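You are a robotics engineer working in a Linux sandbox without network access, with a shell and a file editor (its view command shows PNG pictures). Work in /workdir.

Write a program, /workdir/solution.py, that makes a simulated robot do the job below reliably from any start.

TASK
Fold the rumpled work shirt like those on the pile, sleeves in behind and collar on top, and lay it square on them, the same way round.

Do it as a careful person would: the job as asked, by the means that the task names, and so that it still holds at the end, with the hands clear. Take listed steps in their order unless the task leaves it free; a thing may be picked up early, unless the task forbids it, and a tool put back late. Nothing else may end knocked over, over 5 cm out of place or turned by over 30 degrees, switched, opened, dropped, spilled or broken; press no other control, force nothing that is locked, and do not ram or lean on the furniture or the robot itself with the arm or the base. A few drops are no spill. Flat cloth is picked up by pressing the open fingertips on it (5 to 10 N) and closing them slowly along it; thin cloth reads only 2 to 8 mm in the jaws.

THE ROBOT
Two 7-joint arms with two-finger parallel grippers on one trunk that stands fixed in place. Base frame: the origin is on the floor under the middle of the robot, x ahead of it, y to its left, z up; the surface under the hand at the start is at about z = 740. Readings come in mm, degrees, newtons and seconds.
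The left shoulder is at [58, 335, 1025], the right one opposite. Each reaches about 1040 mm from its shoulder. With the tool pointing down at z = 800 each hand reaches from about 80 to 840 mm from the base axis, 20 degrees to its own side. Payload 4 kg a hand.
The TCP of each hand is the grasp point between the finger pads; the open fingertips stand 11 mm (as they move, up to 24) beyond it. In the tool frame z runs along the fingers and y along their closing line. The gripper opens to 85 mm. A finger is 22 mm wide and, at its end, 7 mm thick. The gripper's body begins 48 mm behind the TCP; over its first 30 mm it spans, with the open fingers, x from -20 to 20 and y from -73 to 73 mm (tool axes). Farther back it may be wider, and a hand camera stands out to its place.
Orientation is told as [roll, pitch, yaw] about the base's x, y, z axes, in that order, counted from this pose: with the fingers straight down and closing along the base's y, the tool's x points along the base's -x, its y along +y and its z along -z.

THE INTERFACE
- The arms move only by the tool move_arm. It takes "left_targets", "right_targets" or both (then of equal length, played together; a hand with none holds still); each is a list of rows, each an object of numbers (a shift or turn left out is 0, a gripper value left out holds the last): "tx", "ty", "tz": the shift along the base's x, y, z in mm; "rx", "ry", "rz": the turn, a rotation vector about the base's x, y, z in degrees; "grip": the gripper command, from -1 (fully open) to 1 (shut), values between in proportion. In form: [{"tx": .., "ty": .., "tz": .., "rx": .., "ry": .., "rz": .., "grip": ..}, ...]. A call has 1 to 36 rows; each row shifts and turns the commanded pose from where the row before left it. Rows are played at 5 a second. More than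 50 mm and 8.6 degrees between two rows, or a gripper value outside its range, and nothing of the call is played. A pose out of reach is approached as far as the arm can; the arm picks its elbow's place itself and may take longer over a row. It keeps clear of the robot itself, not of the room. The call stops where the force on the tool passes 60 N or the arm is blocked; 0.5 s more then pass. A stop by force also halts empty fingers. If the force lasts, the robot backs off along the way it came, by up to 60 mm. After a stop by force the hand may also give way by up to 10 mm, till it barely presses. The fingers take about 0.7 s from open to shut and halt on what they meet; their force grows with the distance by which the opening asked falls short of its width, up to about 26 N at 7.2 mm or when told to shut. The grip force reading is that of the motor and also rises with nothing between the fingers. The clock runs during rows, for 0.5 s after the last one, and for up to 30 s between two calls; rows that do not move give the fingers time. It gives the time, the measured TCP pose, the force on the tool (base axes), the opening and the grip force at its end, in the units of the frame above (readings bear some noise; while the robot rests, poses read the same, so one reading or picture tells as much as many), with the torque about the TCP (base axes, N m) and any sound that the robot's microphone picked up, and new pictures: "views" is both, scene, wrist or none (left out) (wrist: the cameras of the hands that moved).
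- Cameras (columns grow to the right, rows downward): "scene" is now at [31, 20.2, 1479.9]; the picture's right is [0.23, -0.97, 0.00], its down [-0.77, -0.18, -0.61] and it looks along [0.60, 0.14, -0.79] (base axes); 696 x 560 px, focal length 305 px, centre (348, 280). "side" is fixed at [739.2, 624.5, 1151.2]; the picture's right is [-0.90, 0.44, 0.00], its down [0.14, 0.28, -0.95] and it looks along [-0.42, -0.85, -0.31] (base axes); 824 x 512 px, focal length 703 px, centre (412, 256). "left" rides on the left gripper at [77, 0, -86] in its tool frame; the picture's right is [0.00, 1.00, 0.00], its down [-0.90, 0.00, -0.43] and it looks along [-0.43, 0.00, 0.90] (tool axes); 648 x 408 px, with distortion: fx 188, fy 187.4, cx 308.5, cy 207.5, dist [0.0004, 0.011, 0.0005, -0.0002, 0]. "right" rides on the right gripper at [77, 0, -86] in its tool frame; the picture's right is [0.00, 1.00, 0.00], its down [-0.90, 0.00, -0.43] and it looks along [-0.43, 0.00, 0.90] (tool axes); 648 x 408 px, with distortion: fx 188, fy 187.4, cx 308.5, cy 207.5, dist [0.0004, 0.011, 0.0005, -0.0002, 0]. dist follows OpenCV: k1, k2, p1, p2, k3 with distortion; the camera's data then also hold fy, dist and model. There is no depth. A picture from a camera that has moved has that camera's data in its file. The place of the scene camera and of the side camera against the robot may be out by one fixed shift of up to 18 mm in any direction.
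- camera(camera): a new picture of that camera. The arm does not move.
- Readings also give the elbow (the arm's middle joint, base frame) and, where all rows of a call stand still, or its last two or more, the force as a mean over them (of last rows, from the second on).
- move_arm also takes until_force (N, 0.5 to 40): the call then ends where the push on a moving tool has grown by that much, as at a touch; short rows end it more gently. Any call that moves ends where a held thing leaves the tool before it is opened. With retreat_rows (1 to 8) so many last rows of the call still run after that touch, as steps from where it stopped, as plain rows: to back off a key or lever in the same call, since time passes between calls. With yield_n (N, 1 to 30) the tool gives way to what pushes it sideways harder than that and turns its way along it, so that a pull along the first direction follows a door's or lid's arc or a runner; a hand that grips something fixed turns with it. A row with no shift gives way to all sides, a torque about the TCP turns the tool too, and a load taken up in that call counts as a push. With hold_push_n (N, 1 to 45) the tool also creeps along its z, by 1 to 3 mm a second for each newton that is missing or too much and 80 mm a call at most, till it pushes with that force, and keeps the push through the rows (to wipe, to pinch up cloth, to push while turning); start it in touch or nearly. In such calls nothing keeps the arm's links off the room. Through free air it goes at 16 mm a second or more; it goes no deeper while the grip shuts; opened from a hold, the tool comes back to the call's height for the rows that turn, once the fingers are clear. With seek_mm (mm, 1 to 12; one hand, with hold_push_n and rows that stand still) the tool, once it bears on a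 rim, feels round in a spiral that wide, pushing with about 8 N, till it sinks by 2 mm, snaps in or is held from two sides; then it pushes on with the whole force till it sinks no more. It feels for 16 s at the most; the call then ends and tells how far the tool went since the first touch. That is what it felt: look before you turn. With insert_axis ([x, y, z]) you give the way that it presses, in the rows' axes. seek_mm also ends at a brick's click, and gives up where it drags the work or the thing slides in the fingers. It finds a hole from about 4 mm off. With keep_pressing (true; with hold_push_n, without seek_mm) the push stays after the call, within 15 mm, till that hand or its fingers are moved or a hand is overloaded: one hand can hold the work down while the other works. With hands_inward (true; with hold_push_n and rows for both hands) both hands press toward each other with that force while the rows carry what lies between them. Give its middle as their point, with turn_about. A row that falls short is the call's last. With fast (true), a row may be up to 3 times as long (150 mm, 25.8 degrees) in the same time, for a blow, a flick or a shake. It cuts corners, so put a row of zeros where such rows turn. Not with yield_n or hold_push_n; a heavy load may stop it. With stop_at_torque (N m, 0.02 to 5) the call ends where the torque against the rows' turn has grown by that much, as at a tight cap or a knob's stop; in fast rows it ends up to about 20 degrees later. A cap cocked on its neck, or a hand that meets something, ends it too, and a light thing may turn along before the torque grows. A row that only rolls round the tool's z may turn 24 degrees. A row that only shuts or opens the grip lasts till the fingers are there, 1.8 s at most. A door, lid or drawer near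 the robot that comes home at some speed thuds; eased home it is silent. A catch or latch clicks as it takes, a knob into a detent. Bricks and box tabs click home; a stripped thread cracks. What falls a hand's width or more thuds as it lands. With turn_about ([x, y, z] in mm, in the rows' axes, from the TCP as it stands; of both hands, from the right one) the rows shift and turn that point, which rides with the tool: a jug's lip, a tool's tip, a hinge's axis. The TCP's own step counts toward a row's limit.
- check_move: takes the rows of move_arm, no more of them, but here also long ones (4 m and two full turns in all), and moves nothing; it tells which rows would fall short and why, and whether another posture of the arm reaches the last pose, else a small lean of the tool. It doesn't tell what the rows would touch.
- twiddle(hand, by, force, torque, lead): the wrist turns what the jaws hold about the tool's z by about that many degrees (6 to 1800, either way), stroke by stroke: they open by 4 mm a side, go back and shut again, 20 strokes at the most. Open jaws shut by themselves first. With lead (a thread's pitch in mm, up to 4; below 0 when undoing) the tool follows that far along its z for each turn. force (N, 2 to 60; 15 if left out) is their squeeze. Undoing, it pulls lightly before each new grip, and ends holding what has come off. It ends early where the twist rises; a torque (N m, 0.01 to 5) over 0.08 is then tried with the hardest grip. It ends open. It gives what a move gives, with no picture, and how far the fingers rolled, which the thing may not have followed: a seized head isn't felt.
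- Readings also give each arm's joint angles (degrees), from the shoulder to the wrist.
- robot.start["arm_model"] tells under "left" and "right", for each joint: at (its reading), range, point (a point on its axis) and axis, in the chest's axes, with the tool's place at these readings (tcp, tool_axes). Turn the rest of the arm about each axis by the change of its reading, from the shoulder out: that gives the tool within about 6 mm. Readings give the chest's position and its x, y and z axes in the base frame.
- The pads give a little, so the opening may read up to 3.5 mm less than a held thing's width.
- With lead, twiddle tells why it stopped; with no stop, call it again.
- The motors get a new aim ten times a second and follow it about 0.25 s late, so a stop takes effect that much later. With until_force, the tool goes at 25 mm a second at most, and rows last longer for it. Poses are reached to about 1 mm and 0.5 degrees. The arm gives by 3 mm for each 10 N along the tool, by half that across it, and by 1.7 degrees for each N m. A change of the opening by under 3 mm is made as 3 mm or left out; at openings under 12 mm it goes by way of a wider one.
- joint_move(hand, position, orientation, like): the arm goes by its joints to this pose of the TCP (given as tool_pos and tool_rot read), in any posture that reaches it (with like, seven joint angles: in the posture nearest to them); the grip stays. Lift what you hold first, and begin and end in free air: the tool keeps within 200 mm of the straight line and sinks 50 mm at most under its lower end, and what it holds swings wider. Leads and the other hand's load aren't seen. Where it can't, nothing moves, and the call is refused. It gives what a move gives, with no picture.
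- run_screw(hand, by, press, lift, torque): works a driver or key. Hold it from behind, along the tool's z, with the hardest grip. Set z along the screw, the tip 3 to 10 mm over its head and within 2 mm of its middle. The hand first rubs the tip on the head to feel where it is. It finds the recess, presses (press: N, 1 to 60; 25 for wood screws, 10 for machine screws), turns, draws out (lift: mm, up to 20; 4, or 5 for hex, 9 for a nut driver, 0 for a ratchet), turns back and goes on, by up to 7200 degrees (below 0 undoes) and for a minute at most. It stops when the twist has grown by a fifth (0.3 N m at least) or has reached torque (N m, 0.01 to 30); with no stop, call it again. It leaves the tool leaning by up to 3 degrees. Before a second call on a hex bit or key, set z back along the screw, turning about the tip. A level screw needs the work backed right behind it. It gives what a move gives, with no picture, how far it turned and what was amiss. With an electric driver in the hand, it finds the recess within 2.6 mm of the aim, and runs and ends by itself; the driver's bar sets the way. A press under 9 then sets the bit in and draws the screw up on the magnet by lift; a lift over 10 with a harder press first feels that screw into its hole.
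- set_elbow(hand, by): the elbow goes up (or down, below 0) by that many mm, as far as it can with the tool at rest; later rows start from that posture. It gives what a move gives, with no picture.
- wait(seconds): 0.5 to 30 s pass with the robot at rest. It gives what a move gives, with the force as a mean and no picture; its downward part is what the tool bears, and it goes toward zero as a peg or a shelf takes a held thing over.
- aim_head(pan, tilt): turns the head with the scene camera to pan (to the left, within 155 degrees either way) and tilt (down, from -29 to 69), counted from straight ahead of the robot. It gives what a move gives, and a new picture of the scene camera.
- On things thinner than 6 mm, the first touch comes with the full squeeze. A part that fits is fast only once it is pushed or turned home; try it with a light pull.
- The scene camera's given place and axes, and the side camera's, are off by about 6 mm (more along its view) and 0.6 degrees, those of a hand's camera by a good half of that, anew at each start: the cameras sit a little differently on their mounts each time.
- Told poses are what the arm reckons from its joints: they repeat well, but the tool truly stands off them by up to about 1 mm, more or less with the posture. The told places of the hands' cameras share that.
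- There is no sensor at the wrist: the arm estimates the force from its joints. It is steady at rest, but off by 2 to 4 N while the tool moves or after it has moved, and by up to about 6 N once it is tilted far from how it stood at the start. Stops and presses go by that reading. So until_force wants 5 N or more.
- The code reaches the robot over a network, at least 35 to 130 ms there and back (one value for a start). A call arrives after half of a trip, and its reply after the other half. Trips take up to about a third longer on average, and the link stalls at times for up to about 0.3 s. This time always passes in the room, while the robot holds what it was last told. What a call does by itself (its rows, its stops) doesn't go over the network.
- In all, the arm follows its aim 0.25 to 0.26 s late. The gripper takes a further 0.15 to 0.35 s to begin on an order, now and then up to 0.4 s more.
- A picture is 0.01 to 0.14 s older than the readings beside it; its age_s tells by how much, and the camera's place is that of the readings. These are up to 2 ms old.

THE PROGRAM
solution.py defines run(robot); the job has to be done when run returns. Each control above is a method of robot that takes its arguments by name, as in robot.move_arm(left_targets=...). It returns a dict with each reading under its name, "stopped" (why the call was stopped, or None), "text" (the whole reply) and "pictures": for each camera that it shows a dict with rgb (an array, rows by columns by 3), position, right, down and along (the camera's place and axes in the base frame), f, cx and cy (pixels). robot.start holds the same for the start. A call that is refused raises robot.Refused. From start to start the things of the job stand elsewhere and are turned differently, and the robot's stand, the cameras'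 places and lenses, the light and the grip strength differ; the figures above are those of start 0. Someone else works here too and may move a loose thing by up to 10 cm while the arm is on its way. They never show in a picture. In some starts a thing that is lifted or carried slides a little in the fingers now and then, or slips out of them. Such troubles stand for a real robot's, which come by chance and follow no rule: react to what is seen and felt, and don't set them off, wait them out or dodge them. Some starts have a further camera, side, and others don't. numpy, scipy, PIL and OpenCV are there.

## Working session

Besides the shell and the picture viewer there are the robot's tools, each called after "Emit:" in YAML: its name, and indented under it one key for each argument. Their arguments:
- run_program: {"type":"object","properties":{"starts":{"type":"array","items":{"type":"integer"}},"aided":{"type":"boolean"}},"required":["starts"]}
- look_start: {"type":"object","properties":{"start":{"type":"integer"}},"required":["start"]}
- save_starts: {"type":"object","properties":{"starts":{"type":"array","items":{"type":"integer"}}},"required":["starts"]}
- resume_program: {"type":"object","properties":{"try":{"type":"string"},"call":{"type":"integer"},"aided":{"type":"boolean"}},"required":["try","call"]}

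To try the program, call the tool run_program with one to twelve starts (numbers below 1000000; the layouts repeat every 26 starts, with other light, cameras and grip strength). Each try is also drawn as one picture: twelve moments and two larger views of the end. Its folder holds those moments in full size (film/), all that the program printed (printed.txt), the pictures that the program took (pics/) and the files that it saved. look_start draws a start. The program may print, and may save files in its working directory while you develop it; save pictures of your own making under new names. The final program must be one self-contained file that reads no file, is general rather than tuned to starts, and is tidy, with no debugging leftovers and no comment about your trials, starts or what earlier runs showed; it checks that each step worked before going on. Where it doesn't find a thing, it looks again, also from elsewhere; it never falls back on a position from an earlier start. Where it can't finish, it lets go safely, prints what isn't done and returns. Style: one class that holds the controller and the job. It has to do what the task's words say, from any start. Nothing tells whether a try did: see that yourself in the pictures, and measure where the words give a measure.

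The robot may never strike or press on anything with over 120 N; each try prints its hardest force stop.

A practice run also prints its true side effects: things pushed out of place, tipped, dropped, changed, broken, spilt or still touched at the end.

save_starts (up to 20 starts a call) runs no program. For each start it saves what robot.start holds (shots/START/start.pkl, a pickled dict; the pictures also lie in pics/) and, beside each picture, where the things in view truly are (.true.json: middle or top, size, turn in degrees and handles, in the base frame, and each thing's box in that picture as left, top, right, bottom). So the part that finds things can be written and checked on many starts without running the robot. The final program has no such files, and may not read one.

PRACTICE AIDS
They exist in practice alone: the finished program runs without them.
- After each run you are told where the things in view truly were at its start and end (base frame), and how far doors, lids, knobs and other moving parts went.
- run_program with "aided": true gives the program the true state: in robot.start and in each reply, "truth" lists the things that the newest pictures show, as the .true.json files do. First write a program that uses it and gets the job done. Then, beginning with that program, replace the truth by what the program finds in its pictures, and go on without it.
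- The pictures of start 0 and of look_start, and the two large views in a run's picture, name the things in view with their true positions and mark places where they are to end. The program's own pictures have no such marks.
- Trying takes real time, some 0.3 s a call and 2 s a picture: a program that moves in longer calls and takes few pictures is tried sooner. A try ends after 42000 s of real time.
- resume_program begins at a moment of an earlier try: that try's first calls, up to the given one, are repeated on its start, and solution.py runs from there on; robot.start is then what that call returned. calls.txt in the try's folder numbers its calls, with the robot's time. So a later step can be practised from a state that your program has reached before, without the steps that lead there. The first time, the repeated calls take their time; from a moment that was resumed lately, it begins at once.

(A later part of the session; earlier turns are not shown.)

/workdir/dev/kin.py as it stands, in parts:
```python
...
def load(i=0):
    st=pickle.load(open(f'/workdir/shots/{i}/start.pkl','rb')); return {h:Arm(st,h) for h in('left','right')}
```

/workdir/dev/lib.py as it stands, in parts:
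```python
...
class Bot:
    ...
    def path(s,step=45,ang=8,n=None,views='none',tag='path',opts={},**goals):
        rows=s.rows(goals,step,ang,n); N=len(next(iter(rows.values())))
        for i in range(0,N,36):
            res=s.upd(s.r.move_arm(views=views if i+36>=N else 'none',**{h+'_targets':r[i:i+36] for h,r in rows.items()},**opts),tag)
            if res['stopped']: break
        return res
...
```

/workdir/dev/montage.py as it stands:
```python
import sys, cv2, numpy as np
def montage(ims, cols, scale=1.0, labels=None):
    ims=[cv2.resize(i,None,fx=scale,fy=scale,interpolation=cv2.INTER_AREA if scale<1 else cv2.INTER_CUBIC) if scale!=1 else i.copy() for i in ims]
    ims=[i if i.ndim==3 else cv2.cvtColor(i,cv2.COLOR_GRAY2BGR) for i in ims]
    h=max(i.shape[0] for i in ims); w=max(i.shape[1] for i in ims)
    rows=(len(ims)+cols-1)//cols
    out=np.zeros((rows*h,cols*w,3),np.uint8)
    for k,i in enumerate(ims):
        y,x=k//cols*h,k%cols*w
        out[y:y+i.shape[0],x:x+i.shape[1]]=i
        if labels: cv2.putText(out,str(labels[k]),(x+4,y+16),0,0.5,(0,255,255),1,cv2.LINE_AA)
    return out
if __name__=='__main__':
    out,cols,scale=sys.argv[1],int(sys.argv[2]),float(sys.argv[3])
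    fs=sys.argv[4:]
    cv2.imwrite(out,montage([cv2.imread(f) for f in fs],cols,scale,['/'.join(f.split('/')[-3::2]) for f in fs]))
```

```bash
cd /workdir; for d in runs/*; do echo $d $(grep wall $d/printed.txt); done; for s in 2 3 4 7; do cat runs/*_start$s/printed.txt | cut -c1-330; done
```

```text
runs/003_start0
runs/004_start0 wall 1798414232.4279544 2 wall 1798414258.5814986
runs/004_start1 wall 1798414236.7366314 2 wall 1798414261.457273
runs/004_start10 wall 1798414236.2044961 2 wall 1798414246.356181
runs/004_start14 wall 1798414234.08996 2 wall 1798414246.9915457
runs/004_start16 wall 1798414203.085046 2 wall 1798414216.4049368
runs/004_start2 wall 1798414234.8506353 2 wall 1798414254.3662305
runs/004_start22 wall 1798414202.373675 2 wall 1798414217.290548
runs/004_start3 wall 1798414202.2320719 2 wall 1798414224.5659733
runs/004_start4 wall 1798414202.9065766 2 wall 1798414232.8050041
runs/004_start5 wall 1798414237.6206763 2 wall 1798414249.7535484
runs/004_start6 wall 1798414205.0145438 2 wall 1798414219.3184834
runs/004_start7 wall 1798414202.7007258 2 wall 1798414217.7315059
wall 1798414234.8506353 2
[2.3 | 4s] go L[500.1, 100.9, 1100.6][0.0, 0.0, 0.0] w85.2 F[-0.1, 1.4, -0.5] R[450.7, -399.1, 1100.7][0.0, -0.1, 0.0] w85.2 F[2.2, 2.2, 0.7] stop=None
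    [-3.0, 39.2, -69.0, 61.8, 36.8, 99.5, 126.4] [320.9, 353.1, 1354.0] [-58.3, 28.1, -78.0, 82.0, 27.4, 91.4, 162.5] [152.1, -499.1, 1398.9] []
[5.3 | 10s] go L[549.9, 48.4, 1398.7][0.0, -60.0, 0.0] w85.2 F[-0.6, 0.6, -2.1] R[450.6, -399.0, 1100.6][0.1, -0.1, -0.1] w85.2 F[0.6, -0.2, -0.5] stop=None
    [11.3, 16.5, -62.8, 58.6, 69.2, 83.1, 121.4] [172.9, 316.0, 1429.8] [-58.3, 28.1, -78.0, 82.0, 27.4, 91.4, 162.5] [152.1, -499.1, 1398.9] []
[7.0 | 13s] go L[549.4, 50.3, 1600.2][-27.8, -90.0, 7.7] w85.2 F[1.1, -0.1, -3.8] R[450.6, -399.0, 1100.6][0.1, 0.0, 0.0] w85.2 F[0.1, 0.3, 0.0] stop=None
    [-32.4, 0.8, -73.1, 60.1, 37.6, 35.5, 148.7] [54.8, 338.2, 1446.0] [-58.3, 28.1, -78.0, 82.0, 27.4, 91.4, 162.5] [152.1, -499.1, 1398.9] []
[8.5 | 16s] go L[551.2, 50.3, 1749.7][-179.7, -70.0, 159.7] w85.2 F[0.9, -0.6, -2.1] R[450.5, -399.0, 1100.6][0.1, -0.1, 0.0] w85.2 F[-0.1, 0.7, -0.5] stop=None
    [-1.8, 11.3, -62.9, 43.4, 75.6, 34.2, 134.2] [135.9, 341.0, 1439.1] [-58.3, 28.0, -78.0, 82.1, 27.4, 91.4, 162.5] [152.1, -499.1, 1398.9] []
[10.1 | 20s] head L[551.2, 50.4, 1749.5][-179.9, -70.0, 159.8] w85.2 F[1.1, -0.7, -2.0] R[450.6, -399.0, 1100.6][0.1, -0.1, -0.1] w85.2 F[-0.1, 0.6, -0.4] stop=None
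wall 1798414254.3662305
wall 1798414202.2320719 2
[3.2 | 7s] go L[500.0, 100.2, 1099.3][0.2, -0.1, 90.0] w85.2 F[-1.2, 1.7, 0.3] R[450.9, -399.9, 1099.5][0.1, -0.2, 0.0] w85.2 F[-0.3, 1.0, -0.2] stop=None
    [12.7, 28.3, -27.3, 62.4, 12.6, 92.2, 53.3] [253.9, 292.9, 1397.1] [-49.2, 18.4, -54.3, 82.5, 14.8, 86.5, 175.4] [138.1, -432.0, 1426.0] []
[5.5 | 11s] go L[549.8, 49.6, 1400.3][-58.4, 17.2, 80.4] w85.2 F[-0.8, -1.3, 1.3] R[451.0, -399.4, 1099.4][-0.1, -0.1, 0.0] w85.2 F[-0.6, 1.0, -1.0] stop=None
    [12.1, 2.3, -27.7, 67.6, 22.1, 53.8, 47.3] [75.1, 332.9, 1444.9] [-48.8, 18.4, -54.2, 82.4, 14.9, 86.6, 175.2] [138.1, -432.0, 1426.0] []
[7.0 | 16s] go L[550.3, 49.7, 1599.4][-89.9, 20.1, 69.9] w85.2 F[0.0, 0.0, 1.1] R[451.0, -399.4, 1099.4][-0.1, -0.1, 0.0] w85.2 F[-0.8, 1.1, -1.9] stop=None
    [12.4, -0.6, -27.4, 61.0, 35.9, 35.1, 39.0] [53.9, 337.0, 1446.1] [-48.8, 18.4, -54.2, 82.5, 14.9, 86.5, 175.2] [138.1, -432.0, 1426.0] []
[8.4 | 19s] go L[549.5, 50.9, 1750.2][-111.3, 18.5, 62.9] w85.2 F[-1.0, 0.1, 0.0] R[450.9, -399.4, 1099.5][-0.1, -0.1, 0.0] w85.2 F[-1.5, 0.4, -1.4] stop=None
    [18.3, 6.6, -27.7, 44.5, 56.6, 27.8, 29.5] [105.1, 320.9, 1442.9] [-48.8, 18.4, -54.2, 82.5, 14.9, 86.5, 175.2] [138.0, -431.0, 1426.0] []
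[9.9 | 22s] head L[549.6, 51.2, 1750.0][-111.5, 18.5, 62.8] w85.2 F[-0.9, -0.3, 0.2] R[451.0, -399.4, 1099.4][-0.1, -0.1, 0.0] w85.2 F[-1.3, 0.6, -1.3] stop=None
wall 1798414224.5659733
wall 1798414202.9065766 2
[5.2 | 10s] go L[500.1, 101.0, 1100.0][0.0, -0.2, -179.9] w85.1 F[1.4, -0.4, -1.2] R[450.6, -401.6, 1101.1][0.0, -0.1, 0.0] w85.1 F[-1.3, 0.7, 0.5] stop=None
    [37.0, 25.9, 17.2, 63.7, -7.5, 91.7, -21.7] [211.9, 222.9, 1402.1] [31.5, 15.0, 56.2, 84.8, -12.6, 86.6, -155.4] [161.9, -276.8, 1430.0] []
[8.3 | 18s] go L[499.9, -99.7, 1398.1][17.0, 58.5, 169.8] w85.1 F[1.2, 1.6, -0.1] R[450.8, -401.7, 1100.9][0.0, -0.1, 0.0] w85.1 F[-0.5, -0.1, 0.1] stop=None
    [62.5, 9.1, 10.3, 60.0, 22.6, 55.6, -36.5] [95.8, 272.8, 1439.9] [31.4, 15.1, 56.2, 84.8, -12.6, 86.6, -155.4] [161.9, -276.8, 1430.0] []
[9.9 | 21s] go L[500.0, -100.3, 1600.2][88.3, 80.1, -122.0] w85.1 F[1.1, 0.7, -0.7] R[450.8, -401.8, 1100.8][0.0, -0.1, 0.0] w85.1 F[-0.4, -0.1, -0.2] stop=None
    [65.9, 7.0, 10.9, 52.5, 41.5, 39.3, -45.9] [86.1, 283.8, 1442.2] [31.5, 15.1, 56.2, 84.8, -12.5, 86.6, -155.4] [161.9, -276.8, 1430.0] []
[12.0 | 25s] go L[499.6, -99.9, 1751.1][155.4, 67.5, -55.8] w85.1 F[0.5, 1.4, -0.5] R[450.8, -401.6, 1100.9][0.0, -0.1, 0.0] w85.1 F[-1.4, 0.2, 0.0] stop=None
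    [64.9, 15.2, 16.8, 32.5, 42.4, 29.7, -45.5] [112.9, 231.2, 1429.9] [31.4, 15.1, 56.2, 84.8, -12.6, 86.6, -155.4] [161.9, -276.8, 1430.0] []
[13.6 | 30s] head L[499.6, -100.2, 1750.9][155.5, 67.5, -55.8] w85.1 F[0.3, 1.5, -0.6] R[450.8, -401.7, 1100.9][0.0, -0.1, 0.0] w85.1 F[-1.4, 0.2, 0.1] stop=None
wall 1798414232.8050041
wall 1798414202.7007258 2
[5.4 | 11s] go L[313.0, 620.1, 1143.8][0.0, -0.1, 0.1] w85.2 F[-0.7, 1.6, -0.5] R[301.5, -549.3, 1150.5][-0.1, 0.1, 0.0] w85.2 F[0.8, 0.3, 2.4] stop=None
    [-91.5, 49.4, -115.0, 76.5, 51.0, 117.6, 175.6] [37.9, 645.0, 1303.2] [-99.1, 38.2, -111.9, 84.2, 37.1, 108.1, 175.2] [5.8, -579.8, 1359.0] ['left hand out of reach, approached as far as the arm can: row 11 (row 11: joint 6, 7 at its end (1 is at the shoulder); short by 33.0 mm and 0.0 degrees)']
[6.5 | 15s] head L[313.0, 620.1, 1143.8][0.0, -0.1, 0.1] w85.2 F[-0.7, 1.6, -0.5] R[301.4, -549.2, 1150.6][-0.1, 0.1, 0.0] w85.2 F[0.8, 0.2, 2.4] stop=None
wall 1798414217.7315059
```

```bash
cd /workdir
ls runs/004_start0/pics runs/004_start1/pics | tr '\n' ' '; python3 - <<'EOF'
import sys,glob; sys.path.insert(0,'dev')
import cv2
from montage import montage
fs=sorted(glob.glob('runs/004_start0/pics/00[1-9]_left.png'))+sorted(glob.glob('runs/004_start1/pics/00[1-9]_right.png'))[:2]
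cv2.imwrite('view/a.png',montage([cv2.imread(f)[20:330,130:490] for f in fs],3,1.7))
import pickle
for i in list(range(30)):
    s=pickle.load(open(f'shots/{i}/start.pkl','rb')); print(i,s['left_joint angles'],s['right_joint angles'])
EOF
```

```text
runs/004_start0/pics: 000_left.json 000_left.png 000_right.json 000_right.png 000_scene.json 000_scene.png 000_side.json 000_side.png 001_left.json 001_left.png 002_left.json 002_left.png 004_left.json 004_left.png 005_left.json 005_left.png  runs/004_start1/pics: 000_left.json 000_left.png 000_right.json 000_right.png 000_scene.json 000_scene.png 000_side.json 000_side.png 001_right.json 001_right.png 002_right.json 002_right.png 004_right.json 004_right.png 005_right.json 005_right.png 0 [-19.2, 22.9, -45.4, 81.9, 16.2, 81.9, 153.8] [10.1, 23.1, -31.0, 80.7, 11.9, 79.5, 138.8]
1 [0.2, 30.0, -34.9, 74.4, 16.9, 80.6, 145.8] [-11.3, 16.5, -45.6, 85.8, 11.8, 82.7, 145.3]
2 [-38.3, 26.5, -86.3, 87.2, 26.5, 90.8, 132.9] [-32.2, 21.8, -75.8, 82.4, 21.1, 91.8, 138.2]
3 [-16.9, 28.0, -48.8, 84.2, 21.3, 77.4, 146.8] [-8.1, 19.0, -45.1, 86.8, 13.6, 79.8, 142.2]
4 [21.2, 23.3, -19.8, 67.3, 7.7, 90.6, 140.6] [28.3, 21.8, 54.5, 84.7, -17.8, 82.6, -153.4]
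5 [-5.1, 28.9, 41.0, 75.8, -18.7, 82.0, -134.9] [46.7, 37.4, 1.0, 50.2, -0.6, 92.5, 134.0]
6 [25.1, 38.0, -15.5, 50.0, 9.5, 93.0, 143.0] [30.2, 19.6, 60.1, 84.2, -16.9, 85.9, -150.1]
7 [-47.8, 25.0, -75.6, 86.4, 24.3, 87.2, 152.4] [17.2, 21.2, -21.8, 69.6, 7.7, 90.5, 142.4]
8 [8.1, 14.0, -21.4, 79.5, 5.1, 87.5, 150.8] [-25.8, 32.0, -62.9, 85.9, 28.7, 79.6, 141.1]
9 [-18.6, 27.2, -49.7, 84.4, 20.9, 78.0, 147.8] [-24.8, 18.1, -62.0, 86.0, 16.0, 85.4, 142.7]
10 [27.9, 13.9, 64.8, 90.0, -12.6, 84.1, -142.4] [50.5, 24.4, 1.5, 73.7, -0.6, 81.9, 131.0]
11 [138.0, -44.7, 83.5, 88.9, 44.6, 95.2, 128.0] [-15.5, 15.2, -48.2, 86.2, 11.3, 83.5, 147.0]
12 [-12.2, 24.3, -39.1, 82.8, 15.4, 78.3, 152.6] [1.1, 16.6, -33.9, 76.4, 9.1, 89.7, 146.0]
13 [32.4, 24.7, 61.7, 78.4, -21.7, 89.3, -152.6] [-4.4, 20.2, -42.5, 87.0, 13.8, 78.3, 140.8]
14 [-41.1, 33.9, -74.6, 79.5, 32.6, 90.3, 149.7] [9.7, 23.4, -30.9, 83.4, 12.1, 76.6, 138.7]
15 [1.6, 8.3, -19.7, 88.2, 2.8, 83.9, 158.6] [-7.4, 31.1, -45.1, 77.1, 21.8, 80.5, 143.0]
16 [-3.9, 29.5, 40.8, 73.6, -18.9, 83.5, -137.0] [51.6, 27.0, 0.9, 75.8, -0.4, 77.1, 129.3]
17 [-30.4, 15.9, -65.1, 83.2, 14.4, 89.8, 146.1] [21.5, 22.4, -18.1, 64.9, 6.8, 93.6, 142.1]
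18 [-9.0, 3.2, 23.7, 93.4, -1.3, 83.7, -147.2] [48.5, 22.6, 0.5, 72.5, -0.2, 84.9, 131.9]
19 [-4.0, 30.6, -41.1, 74.9, 19.8, 81.5, 144.0] [-34.9, 30.5, -74.5, 79.6, 29.3, 91.3, 143.4]
20 [27.7, 18.5, -20.0, 89.9, 6.7, 72.7, 131.2] [-39.9, 34.7, -84.2, 82.4, 34.6, 92.9, 139.0]
21 [3.8, 19.0, -32.8, 82.9, 10.3, 81.1, 143.3] [-36.2, 28.8, -71.4, 83.1, 27.2, 87.2, 145.8]
22 [9.9, 14.4, -20.1, 77.7, 4.9, 88.8, 150.5] [30.7, 26.9, 53.3, 84.7, -21.6, 79.2, -156.3]
23 [-8.4, 17.7, -45.5, 81.3, 12.5, 86.2, 143.6] [-13.8, 31.6, -51.4, 81.0, 24.6, 79.0, 142.0]
24 [0.6, 12.3, -27.3, 82.1, 5.5, 86.9, 152.2] [-19.5, 30.6, -54.9, 84.5, 25.2, 78.0, 143.2]
25 [-6.0, 8.0, 31.5, 101.7, -4.4, 71.6, -141.3] [46.4, 20.3, 0.1, 74.6, -0.1, 85.0, 133.7]
26 [-6.8, 10.6, -32.6, 84.1, 5.7, 87.0, 154.3] [5.3, 18.6, -32.1, 75.5, 9.8, 88.6, 143.7]
27 [-26.2, 31.4, -64.7, 82.7, 28.3, 83.5, 141.7] [-29.2, 17.9, -65.6, 87.2, 16.3, 85.3, 143.3]
28 [-1.3, 15.3, -33.8, 80.3, 8.3, 86.9, 147.7] [-0.7, 20.8, -40.8, 81.6, 13.5, 82.5, 139.9]
29 [-5.3, 14.1, -36.4, 82.6, 8.3, 86.0, 149.2] [7.9, 19.3, -30.3, 74.9, 9.6, 88.3, 143.0]
```

View /workdir/view/a.png

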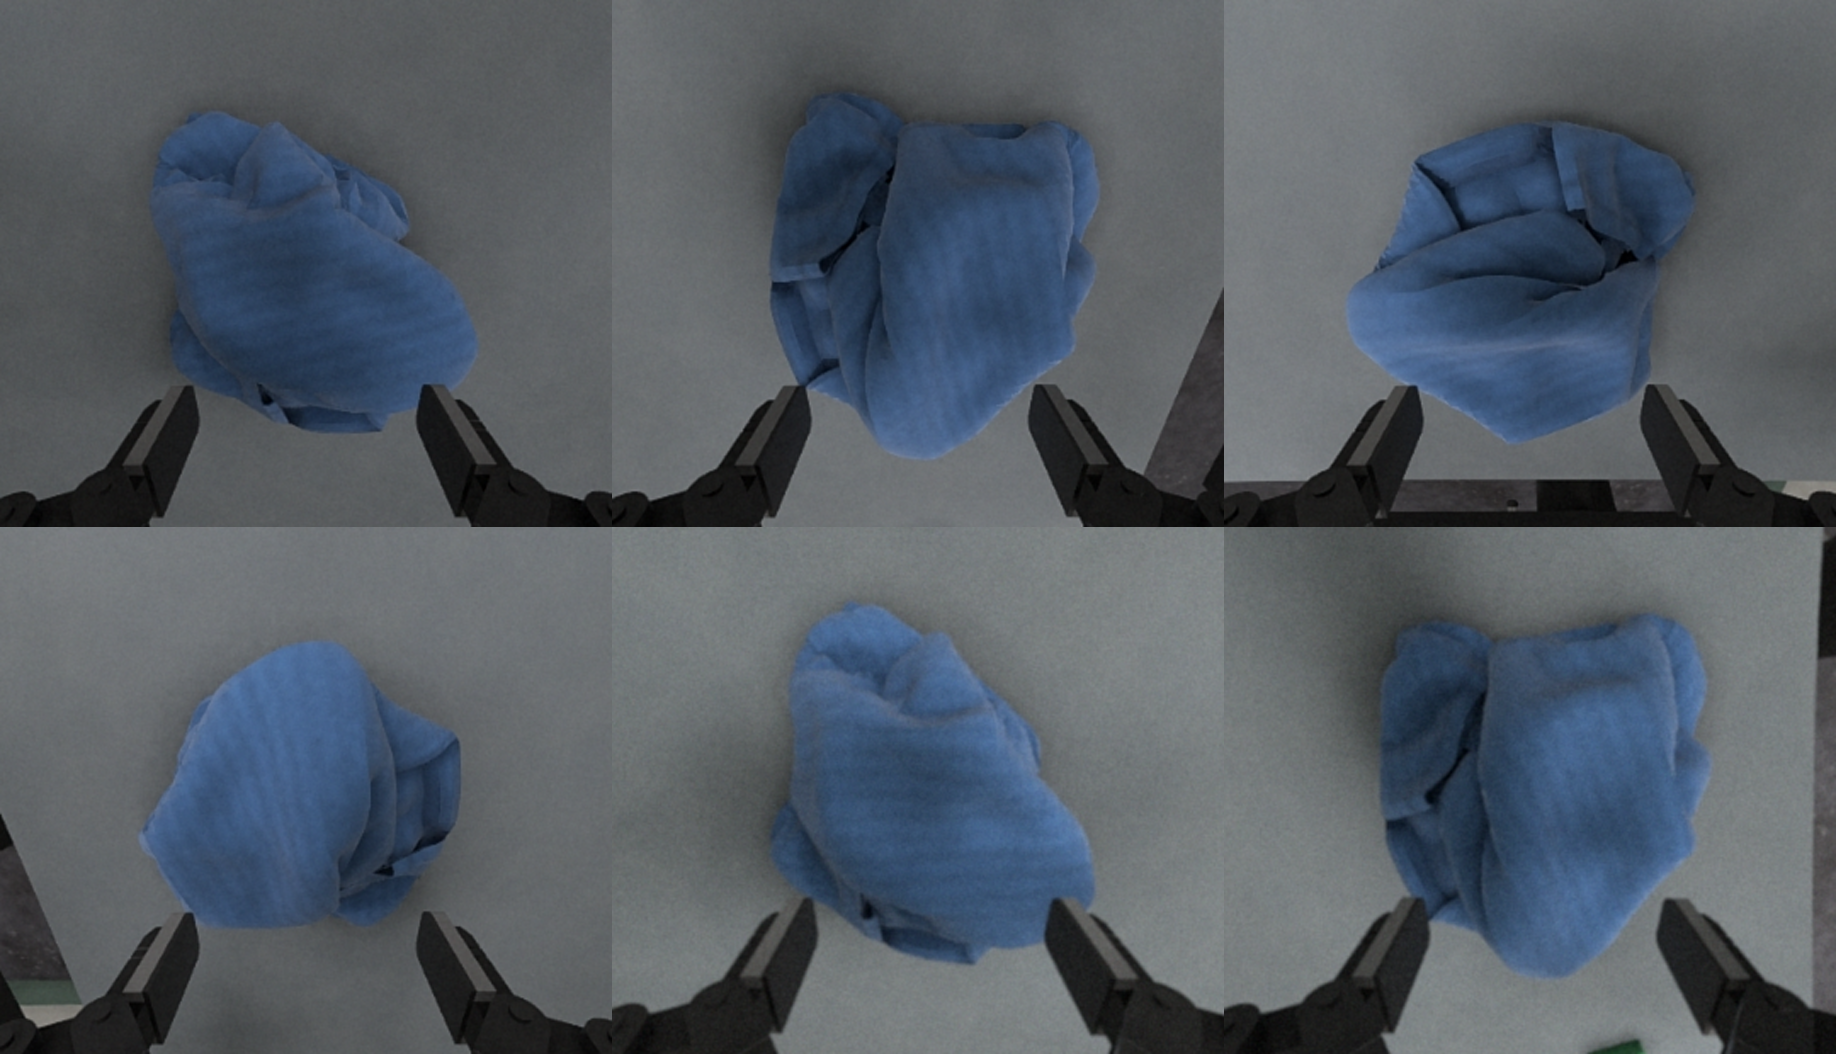

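```bash
cd /workdir; cat > dev/lib.py <<'EOF'
import numpy as np, time, json, os
from scipy.spatial.transform import Rotation as Rot
R0=np.diag([-1.,1,-1]); TZ=740.
SH={'left':np.array([58,335,1025.]),'right':np.array([58,-335,1025.])}
def rpy(r=0,p=0,y=0): return Rot.from_euler('xyz',[r,p,y],degrees=True)
def ori(az,tilt,spin): return Rot.from_euler('ZYZ',[az,-tilt,spin],degrees=True)
def azim(h,p): return np.degrees(np.arctan2(p[1]-SH[h][1],p[0]-SH[h][0]))
def gw(w): return float(np.clip(1-2*w/85,-1,1))
def tip(w): return 24-57.15*(1-np.sqrt(1-((w/2-5.5)/57.15)**2))
def wrap(a,m=360): return (a+m/2)%m-m/2
class Bot:
    def __init__(s,robot):
        s.r=robot; s.last=dict(robot.start); s.t0=time.time(); s.truth=robot.start.get('truth'); s.f=open('log.txt','a'); s.n=0
        s.start=int(os.getcwd().split('start')[-1].split('_')[0])
    def log(s,*a): print(*a,file=s.f,flush=True)
    def upd(s,res,tag=''):
        s.last.update(res); s.n+=1
        f=lambda k:np.round(s.last[k]).astype(int).tolist()
        s.log(f"#{s.n} [{s.last['t']:.1f}|{time.time()-s.t0:.0f}s] {tag} L{f('left_tool_pos')} w{s.last['left_width']} F{f('left_wrist_force')} R{f('right_tool_pos')} w{s.last['right_width']} F{f('right_wrist_force')}",res.get('stopped') or '',*[l[:170] for l in res.get('text','').split('\n') if 'reach' in l or 'sound' in l])
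        if res.get('truth') and res.get('pictures'):
            s.truth=res['truth']; t=s.shirt()
            if t: s.log('     T',np.array(t['own_corners']).astype(int).tolist(),'neck',np.array(t['neck']).astype(int).tolist(),t['lies_open'],t['top_z'])
        return res
    def J(s): s.log('     J',s.last['left_joint angles'],s.last['right_joint angles'])
    def pos(s,h): return np.array(s.last[h+'_tool_pos'],float)
    def rot(s,h): return rpy(*s.last[h+'_tool_rot'])
    def rows(s,goals,step=48,ang=8.4,n=None):
        out={h:[] for h in goals}; cur={h:(s.pos(h),s.rot(h)) for h in goals}
        for k in range(len(next(iter(goals.values())))):
            d={}; m=n or 1
            for h in goals:
                p,r,g,mm=(tuple(goals[h][k])+(None,)*4)[:4]
                p=cur[h][0] if p is None else np.array(p,float); r=cur[h][1] if r is None else r
                dp=p-cur[h][0]; dr=(r*cur[h][1].inv()).as_rotvec(degrees=True)
                m=max(m,mm or 1,int(np.ceil(np.linalg.norm(dp)/step)),int(np.ceil(np.linalg.norm(dr)/ang)))
                d[h]=(dp,dr,g); cur[h]=(p,r)
            for h,(dp,dr,g) in d.items():
                for i in range(m):
                    row=dict(zip(('tx','ty','tz','rx','ry','rz'),map(float,np.r_[dp,dr]/m)))
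                    if g is not None: row['grip']=g
                    out[h].append(row)
        return out
    def path(s,step=48,ang=None,n=None,views='none',tag='path',opts={},**goals):
        opts=dict(opts)
        if step>50: opts['fast']=True
        ang=ang or (8.4 if step<=50 else 20)
        rows=s.rows(goals,step,ang,n); N=len(next(iter(rows.values())))
        for i in range(0,N,36):
            res=s.upd(s.r.move_arm(views=views if i+36>=N else 'none',**{h+'_targets':r[i:i+36] for h,r in rows.items()},**opts),f'{tag}({N})')
            if res['stopped']: break
        return res
    def go(s,step=48,ang=None,n=None,views='none',opts={},tag='go',**goals):
        return s.path(step,ang,n,views,tag,opts,**{h:[g] for h,g in goals.items()})
    def cam(s,c):
        if c not in s.r.start['pictures']: return
        return s.upd(s.r.camera(camera=c),'cam '+c)['pictures'][c]
    def head(s,pan,tilt): return s.upd(s.r.aim_head(pan=float(pan),tilt=float(tilt)),'head')['pictures']['scene']
    def things(s):
        return s.truth or []
    def shirt(s):
        for th in s.things():
            if 'rumpled' in th['name']: return th
    def home(s):
        for h in ('left','right'):
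            sg=1 if h=='left' else -1
            p=[480,sg*290,1100]
            s.upd(s.r.joint_move(hand=h,position=p,orientation=[0,0,180],like=[6,20,0,75,0,85,-6 if h=='left' else 6]),'home')
        s.J()
    def down(s,h,p,closing):
        """tool pointing down (tilted if far) with the closing line along azimuth `closing`"""
        az=azim(h,p); d=np.hypot(*(np.array(p[:2])-SH[h][:2]))
        tilt=np.degrees(np.arcsin(np.clip((d-700)/310,0,0.9)))
        spin=180+wrap(closing-90-az-180,180)
        return ori(az,tilt,spin)
    def high(s,h,p,spin=180):
        return ori(azim(h,p),float(np.interp(p[2],[950,1400,1750],[0,65,105])),spin)
    def spin(s,h):
        r=s.rot(h); z=r.apply([0,0,-1]); az=azim(h,s.pos(h))
        tilt=np.degrees(np.arccos(-z[2]))
        if tilt>5: az=np.degrees(np.arctan2(z[1],z[0]))
        return (ori(az,tilt,0).inv()*r).as_euler('xyz',degrees=True)[2]%360
EOF
cat > solution.py <<'EOF'
import sys,os; sys.path.insert(0,'/workdir/dev')
from lib import *
def pinch(b,h,p,closing,w=50,mode='pos',thick=2):
    r=b.down(h,p,closing); z=r.apply([0,0,-1]); P=np.array([p[0],p[1],TZ+thick])
    b.path(**{h:[(P-z*tip(w)+[0,0,150],r,gw(w))]},step=100)
    if mode=='push':
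        b.go(**{h:(P-z*tip(w)+[0,0,2],r)})
        b.upd(b.r.move_arm(**{h+'_targets':[{}]*2+[{'grip':gw(x)} for x in np.linspace(w,0,7)[1:]]+[{}]*2},hold_push_n=7),'pinch')
    else:
        n=6 if mode=='pos' else 2
        way=[(P-z*tip(w)+[0,0,12],r),(P-z*tip(w)-[0,0,2.5],r,None,2)]+[(P-z*tip(x)-[0,0,2.5]+[0,0,.02*i],r,gw(x)) for i,x in enumerate(np.linspace(w,0,n+1)[1:])]+[(P-z*24-[0,0,2],r,None,1 if mode=='pos' else 3)]
        b.path(**{h:way},tag='pinch')
def run(robot):
    b=Bot(robot); b.home()
    T=b.shirt(); c=np.array(T['centre']); oc=np.array(T['own_corners']); k=[0,9,14,15,17,23].index(b.start)
    mode=['pos','push','quick'][k%3]
    yc=50; xc=c[0]
    b.go(left=([480,380,1150],ori(0,20,180)),step=100)
    b.head(5,30)
    if k<3:
        d=oc[3]-c; pinch(b,'right',oc[3]-d/np.linalg.norm(d)*5,np.degrees(np.arctan2(d[1],d[0])),mode=mode,thick=4)
    elif k==3:
        b.go(right=([c[0],c[1],950],b.down('right',c,90),gw(50)),step=100)
        b.path(right=[([c[0],c[1],865],),([c[0],c[1],864],None,1,4)])
    else:
        n=np.array(T['neck'])-c; a=np.arctan2(n[1],n[0])+np.radians(84)
        p=c+np.array([np.cos(a),np.sin(a),0])*95
        pinch(b,'right',p,np.degrees(a),mode=mode,thick=6)
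    p=b.pos('right'); top=np.array([xc,yc,1750])
    b.path(right=[(p+[0,0,150],),([xc,yc,1400],b.high('right',[xc,yc,1400])),(top,b.high('right',top))],step=90,views='scene'); b.J()
    b.cam('side')
    oc=np.array(b.shirt()['own_corners']); L=top[2]-oc[:,2].min(); low=int(oc[:,2].argmin()); b.log('L',L,low)
    # lay in a line: lowest point lands left, the hand goes right and stays up
    p1=np.array([xc,yc+200,min(1750,TZ+L+30)]); p2=np.array([xc,yc+200,TZ+L-20]); p3=np.array([xc,yc-300,max(TZ+L-450,900)])
    b.path(right=[(p,b.high('right',p)) for p in (p1,p2,p3)],views='scene')
    oc=np.array(b.shirt()['own_corners']); q=oc[low]
    b.go(left=([q[0],q[1]+30,950],b.down('left',q,90)),step=100,views='wrist')
    pinch(b,'left',q+[0,-10,0],90,mode=mode,thick=3)
    pl=np.array([xc,yc+380,1350]); pr=np.array([xc,yc-380,1350])
    b.path(left=[(b.pos('left')+[0,0,100],),(pl,b.high('left',pl))],right=[(None,),(pr,b.high('right',pr))],step=70,views='scene'); b.J()
    b.cam('side')
EOF
```

```text
(no output)
```

Emit:
run_program:
  starts: [0,9,14,15,17,23]
  aided: true

```text
start 0: the program ran to its end; ended at 49 s after 14 calls; force stops 0; side effects: ws shirt is still touched; picture: runs/005_start0/film.png
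truly, at the start (base frame, mm): rumpled work shirt middle [594.0, 103.0, 785.0], its own corners (two of the hem, then the upper outer ends) [[593.0, 115.0, 795.0], [513.0, 74.0, 741.0], [569.0, 113.0, 741.0], [622.0, -19.0, 741.0]], the middle of its top edge [598.0, 65.0, 744.0], 13% lying open; boxed cell middle [568.0, 505.0, 750.0], turned 5.0 degrees
truly, at the end (base frame, mm): rumpled work shirt middle [614.0, 153.0, 1288.0], its own corners (two of the hem, then the upper outer ends) [[647.0, 138.0, 1046.0], [645.0, 417.0, 1211.0], [594.0, 446.0, 1262.0], [620.0, -300.0, 1338.0]], the middle of its top edge [671.0, 115.0, 1336.0], 19% lying open
truly, parts that move: brown accessory box lid flap turns from 90 (shut) to 0 (open) degrees: 0 at the start, 0 to 0 on the way, 0 at the end

start 9: the program ran to its end; ended at 54 s after 16 calls; force stops 0; side effects: ws shirt is still touched; picture: runs/005_start9/film.png
truly, at the start (base frame, mm): rumpled work shirt middle [577.0, 66.0, 785.0], its own corners (two of the hem, then the upper outer ends) [[579.0, 78.0, 795.0], [491.0, 60.0, 741.0], [555.0, 82.0, 741.0], [571.0, -59.0, 741.0]], the middle of its top edge [571.0, 28.0, 744.0], 13% lying open; boxed cell middle [618.0, 455.0, 750.0], turned 5.0 degrees
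truly, at the end (base frame, mm): rumpled work shirt middle [613.0, 94.0, 1248.0], its own corners (two of the hem, then the upper outer ends) [[608.0, 141.0, 1065.0], [627.0, 437.0, 1274.0], [646.0, 255.0, 1004.0], [597.0, -321.0, 1333.0]], the middle of its top edge [630.0, -82.0, 1118.0], 15% lying open
truly, parts that move: brown accessory box lid flap turns from 90 (shut) to 0 (open) degrees: 0 at the start, 0 to 0 on the way, 0 at the end; brown accessory box right lid wing turns from 90 (shut) to 0 (open) degrees: 0 at the start, 0 to 0 on the way, 0 at the end; brown accessory box lid turns from 90 (shut) to 0 (open) degrees: 0 at the start, 0 to 0 on the way, 0 at the end; brown accessory box left lid wing turns from 90 (shut) to 0 (open) degrees: 0 at the start, 0 to 0 on the way, 0 at the end

start 14: the program ran to its end; ended at 44 s after 14 calls; force stops 0; side effects: ws shirt is still touched; picture: runs/005_start14/film.png
truly, at the start (base frame, mm): rumpled work shirt middle [617.0, 117.0, 785.0], its own corners (two of the hem, then the upper outer ends) [[615.0, 129.0, 795.0], [539.0, 80.0, 741.0], [591.0, 124.0, 741.0], [657.0, -2.0, 741.0]], the middle of its top edge [625.0, 79.0, 744.0], 13% lying open; boxed cell middle [618.0, 505.0, 750.0], turned 5.0 degrees
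truly, at the end (base frame, mm): rumpled work shirt middle [648.0, 102.0, 1243.0], its own corners (two of the hem, then the upper outer ends) [[679.0, -77.0, 946.0], [743.0, 320.0, 1037.0], [665.0, 392.0, 1205.0], [635.0, -308.0, 1331.0]], the middle of its top edge [659.0, 35.0, 1220.0], 18% lying open
truly, parts that move: brown accessory box lid flap turns from 90 (shut) to 0 (open) degrees: 0 at the start, 0 to 0 on the way, 0 at the end

start 15: the program ran to its end; ended at 48 s after 14 calls; force stops 0; side effects: ws shirt is still touched; picture: runs/005_start15/film.png
truly, at the start (base frame, mm): rumpled work shirt middle [458.0, 57.0, 785.0], its own corners (two of the hem, then the upper outer ends) [[456.0, 69.0, 795.0], [379.0, 22.0, 741.0], [433.0, 65.0, 741.0], [496.0, -62.0, 741.0]], the middle of its top edge [465.0, 20.0, 744.0], 13% lying open; boxed cell middle [518.0, 455.0, 750.0], turned 5.0 degrees
truly, at the end (base frame, mm): rumpled work shirt middle [475.0, 4.0, 1172.0], its own corners (two of the hem, then the upper outer ends) [[508.0, -264.0, 1135.0], [428.0, -114.0, 987.0], [466.0, 276.0, 1080.0], [546.0, -56.0, 1010.0]], the middle of its top edge [490.0, 245.0, 1148.0], 18% lying open
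truly, parts that move: brown accessory box lid flap turns from 90 (shut) to 0 (open) degrees: 0 at the start, 0 to 0 on the way, 0 at the end

start 17: the program ran to its end; ended at 46 s after 16 calls; force stops 0; side effects: ws shirt is still touched; picture: runs/005_start17/film.png
truly, at the start (base frame, mm): rumpled work shirt middle [446.0, 131.0, 785.0], its own corners (two of the hem, then the upper outer ends) [[443.0, 143.0, 795.0], [368.0, 93.0, 741.0], [420.0, 137.0, 741.0], [488.0, 13.0, 741.0]], the middle of its top edge [454.0, 94.0, 744.0], 13% lying open
truly, at the end (base frame, mm): rumpled work shirt middle [459.0, -32.0, 1229.0], its own corners (two of the hem, then the upper outer ends) [[408.0, 24.0, 1175.0], [462.0, 414.0, 1339.0], [499.0, 124.0, 974.0], [418.0, -315.0, 1174.0]], the middle of its top edge [458.0, -165.0, 1044.0], 14% lying open
truly, parts that move: brown accessory box lid flap turns from 90 (shut) to 0 (open) degrees: 0 at the start, 0 to 0 on the way, 0 at the end

start 23: the program ran to its end; ended at 48 s after 14 calls; force stops 0; side effects: ws shirt is still touched; picture: runs/005_start23/film.png
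truly, at the start (base frame, mm): rumpled work shirt middle [528.0, 81.0, 785.0], its own corners (two of the hem, then the upper outer ends) [[523.0, 92.0, 795.0], [458.0, 30.0, 741.0], [501.0, 83.0, 741.0], [589.0, -28.0, 741.0]], the middle of its top edge [542.0, 45.0, 744.0], 13% lying open
truly, at the end (base frame, mm): rumpled work shirt middle [540.0, -24.0, 1229.0], its own corners (two of the hem, then the upper outer ends) [[522.0, 25.0, 1159.0], [541.0, 410.0, 1340.0], [544.0, 124.0, 964.0], [501.0, -305.0, 1176.0]], the middle of its top edge [526.0, -160.0, 1042.0], 13% lying open
truly, parts that move: brown accessory box lid flap turns from 90 (shut) to 0 (open) degrees: 0 at the start, 0 to 0 on the way, 0 at the end; brown accessory box left lid wing turns from 90 (shut) to 0 (open) degrees: 0 at the start, 0 to 0 on the way, 0 at the end; brown accessory box lid turns from 90 (shut) to 0 (open) degrees: 0 at the start, 0 to 0 on the way, 0 at the end
```

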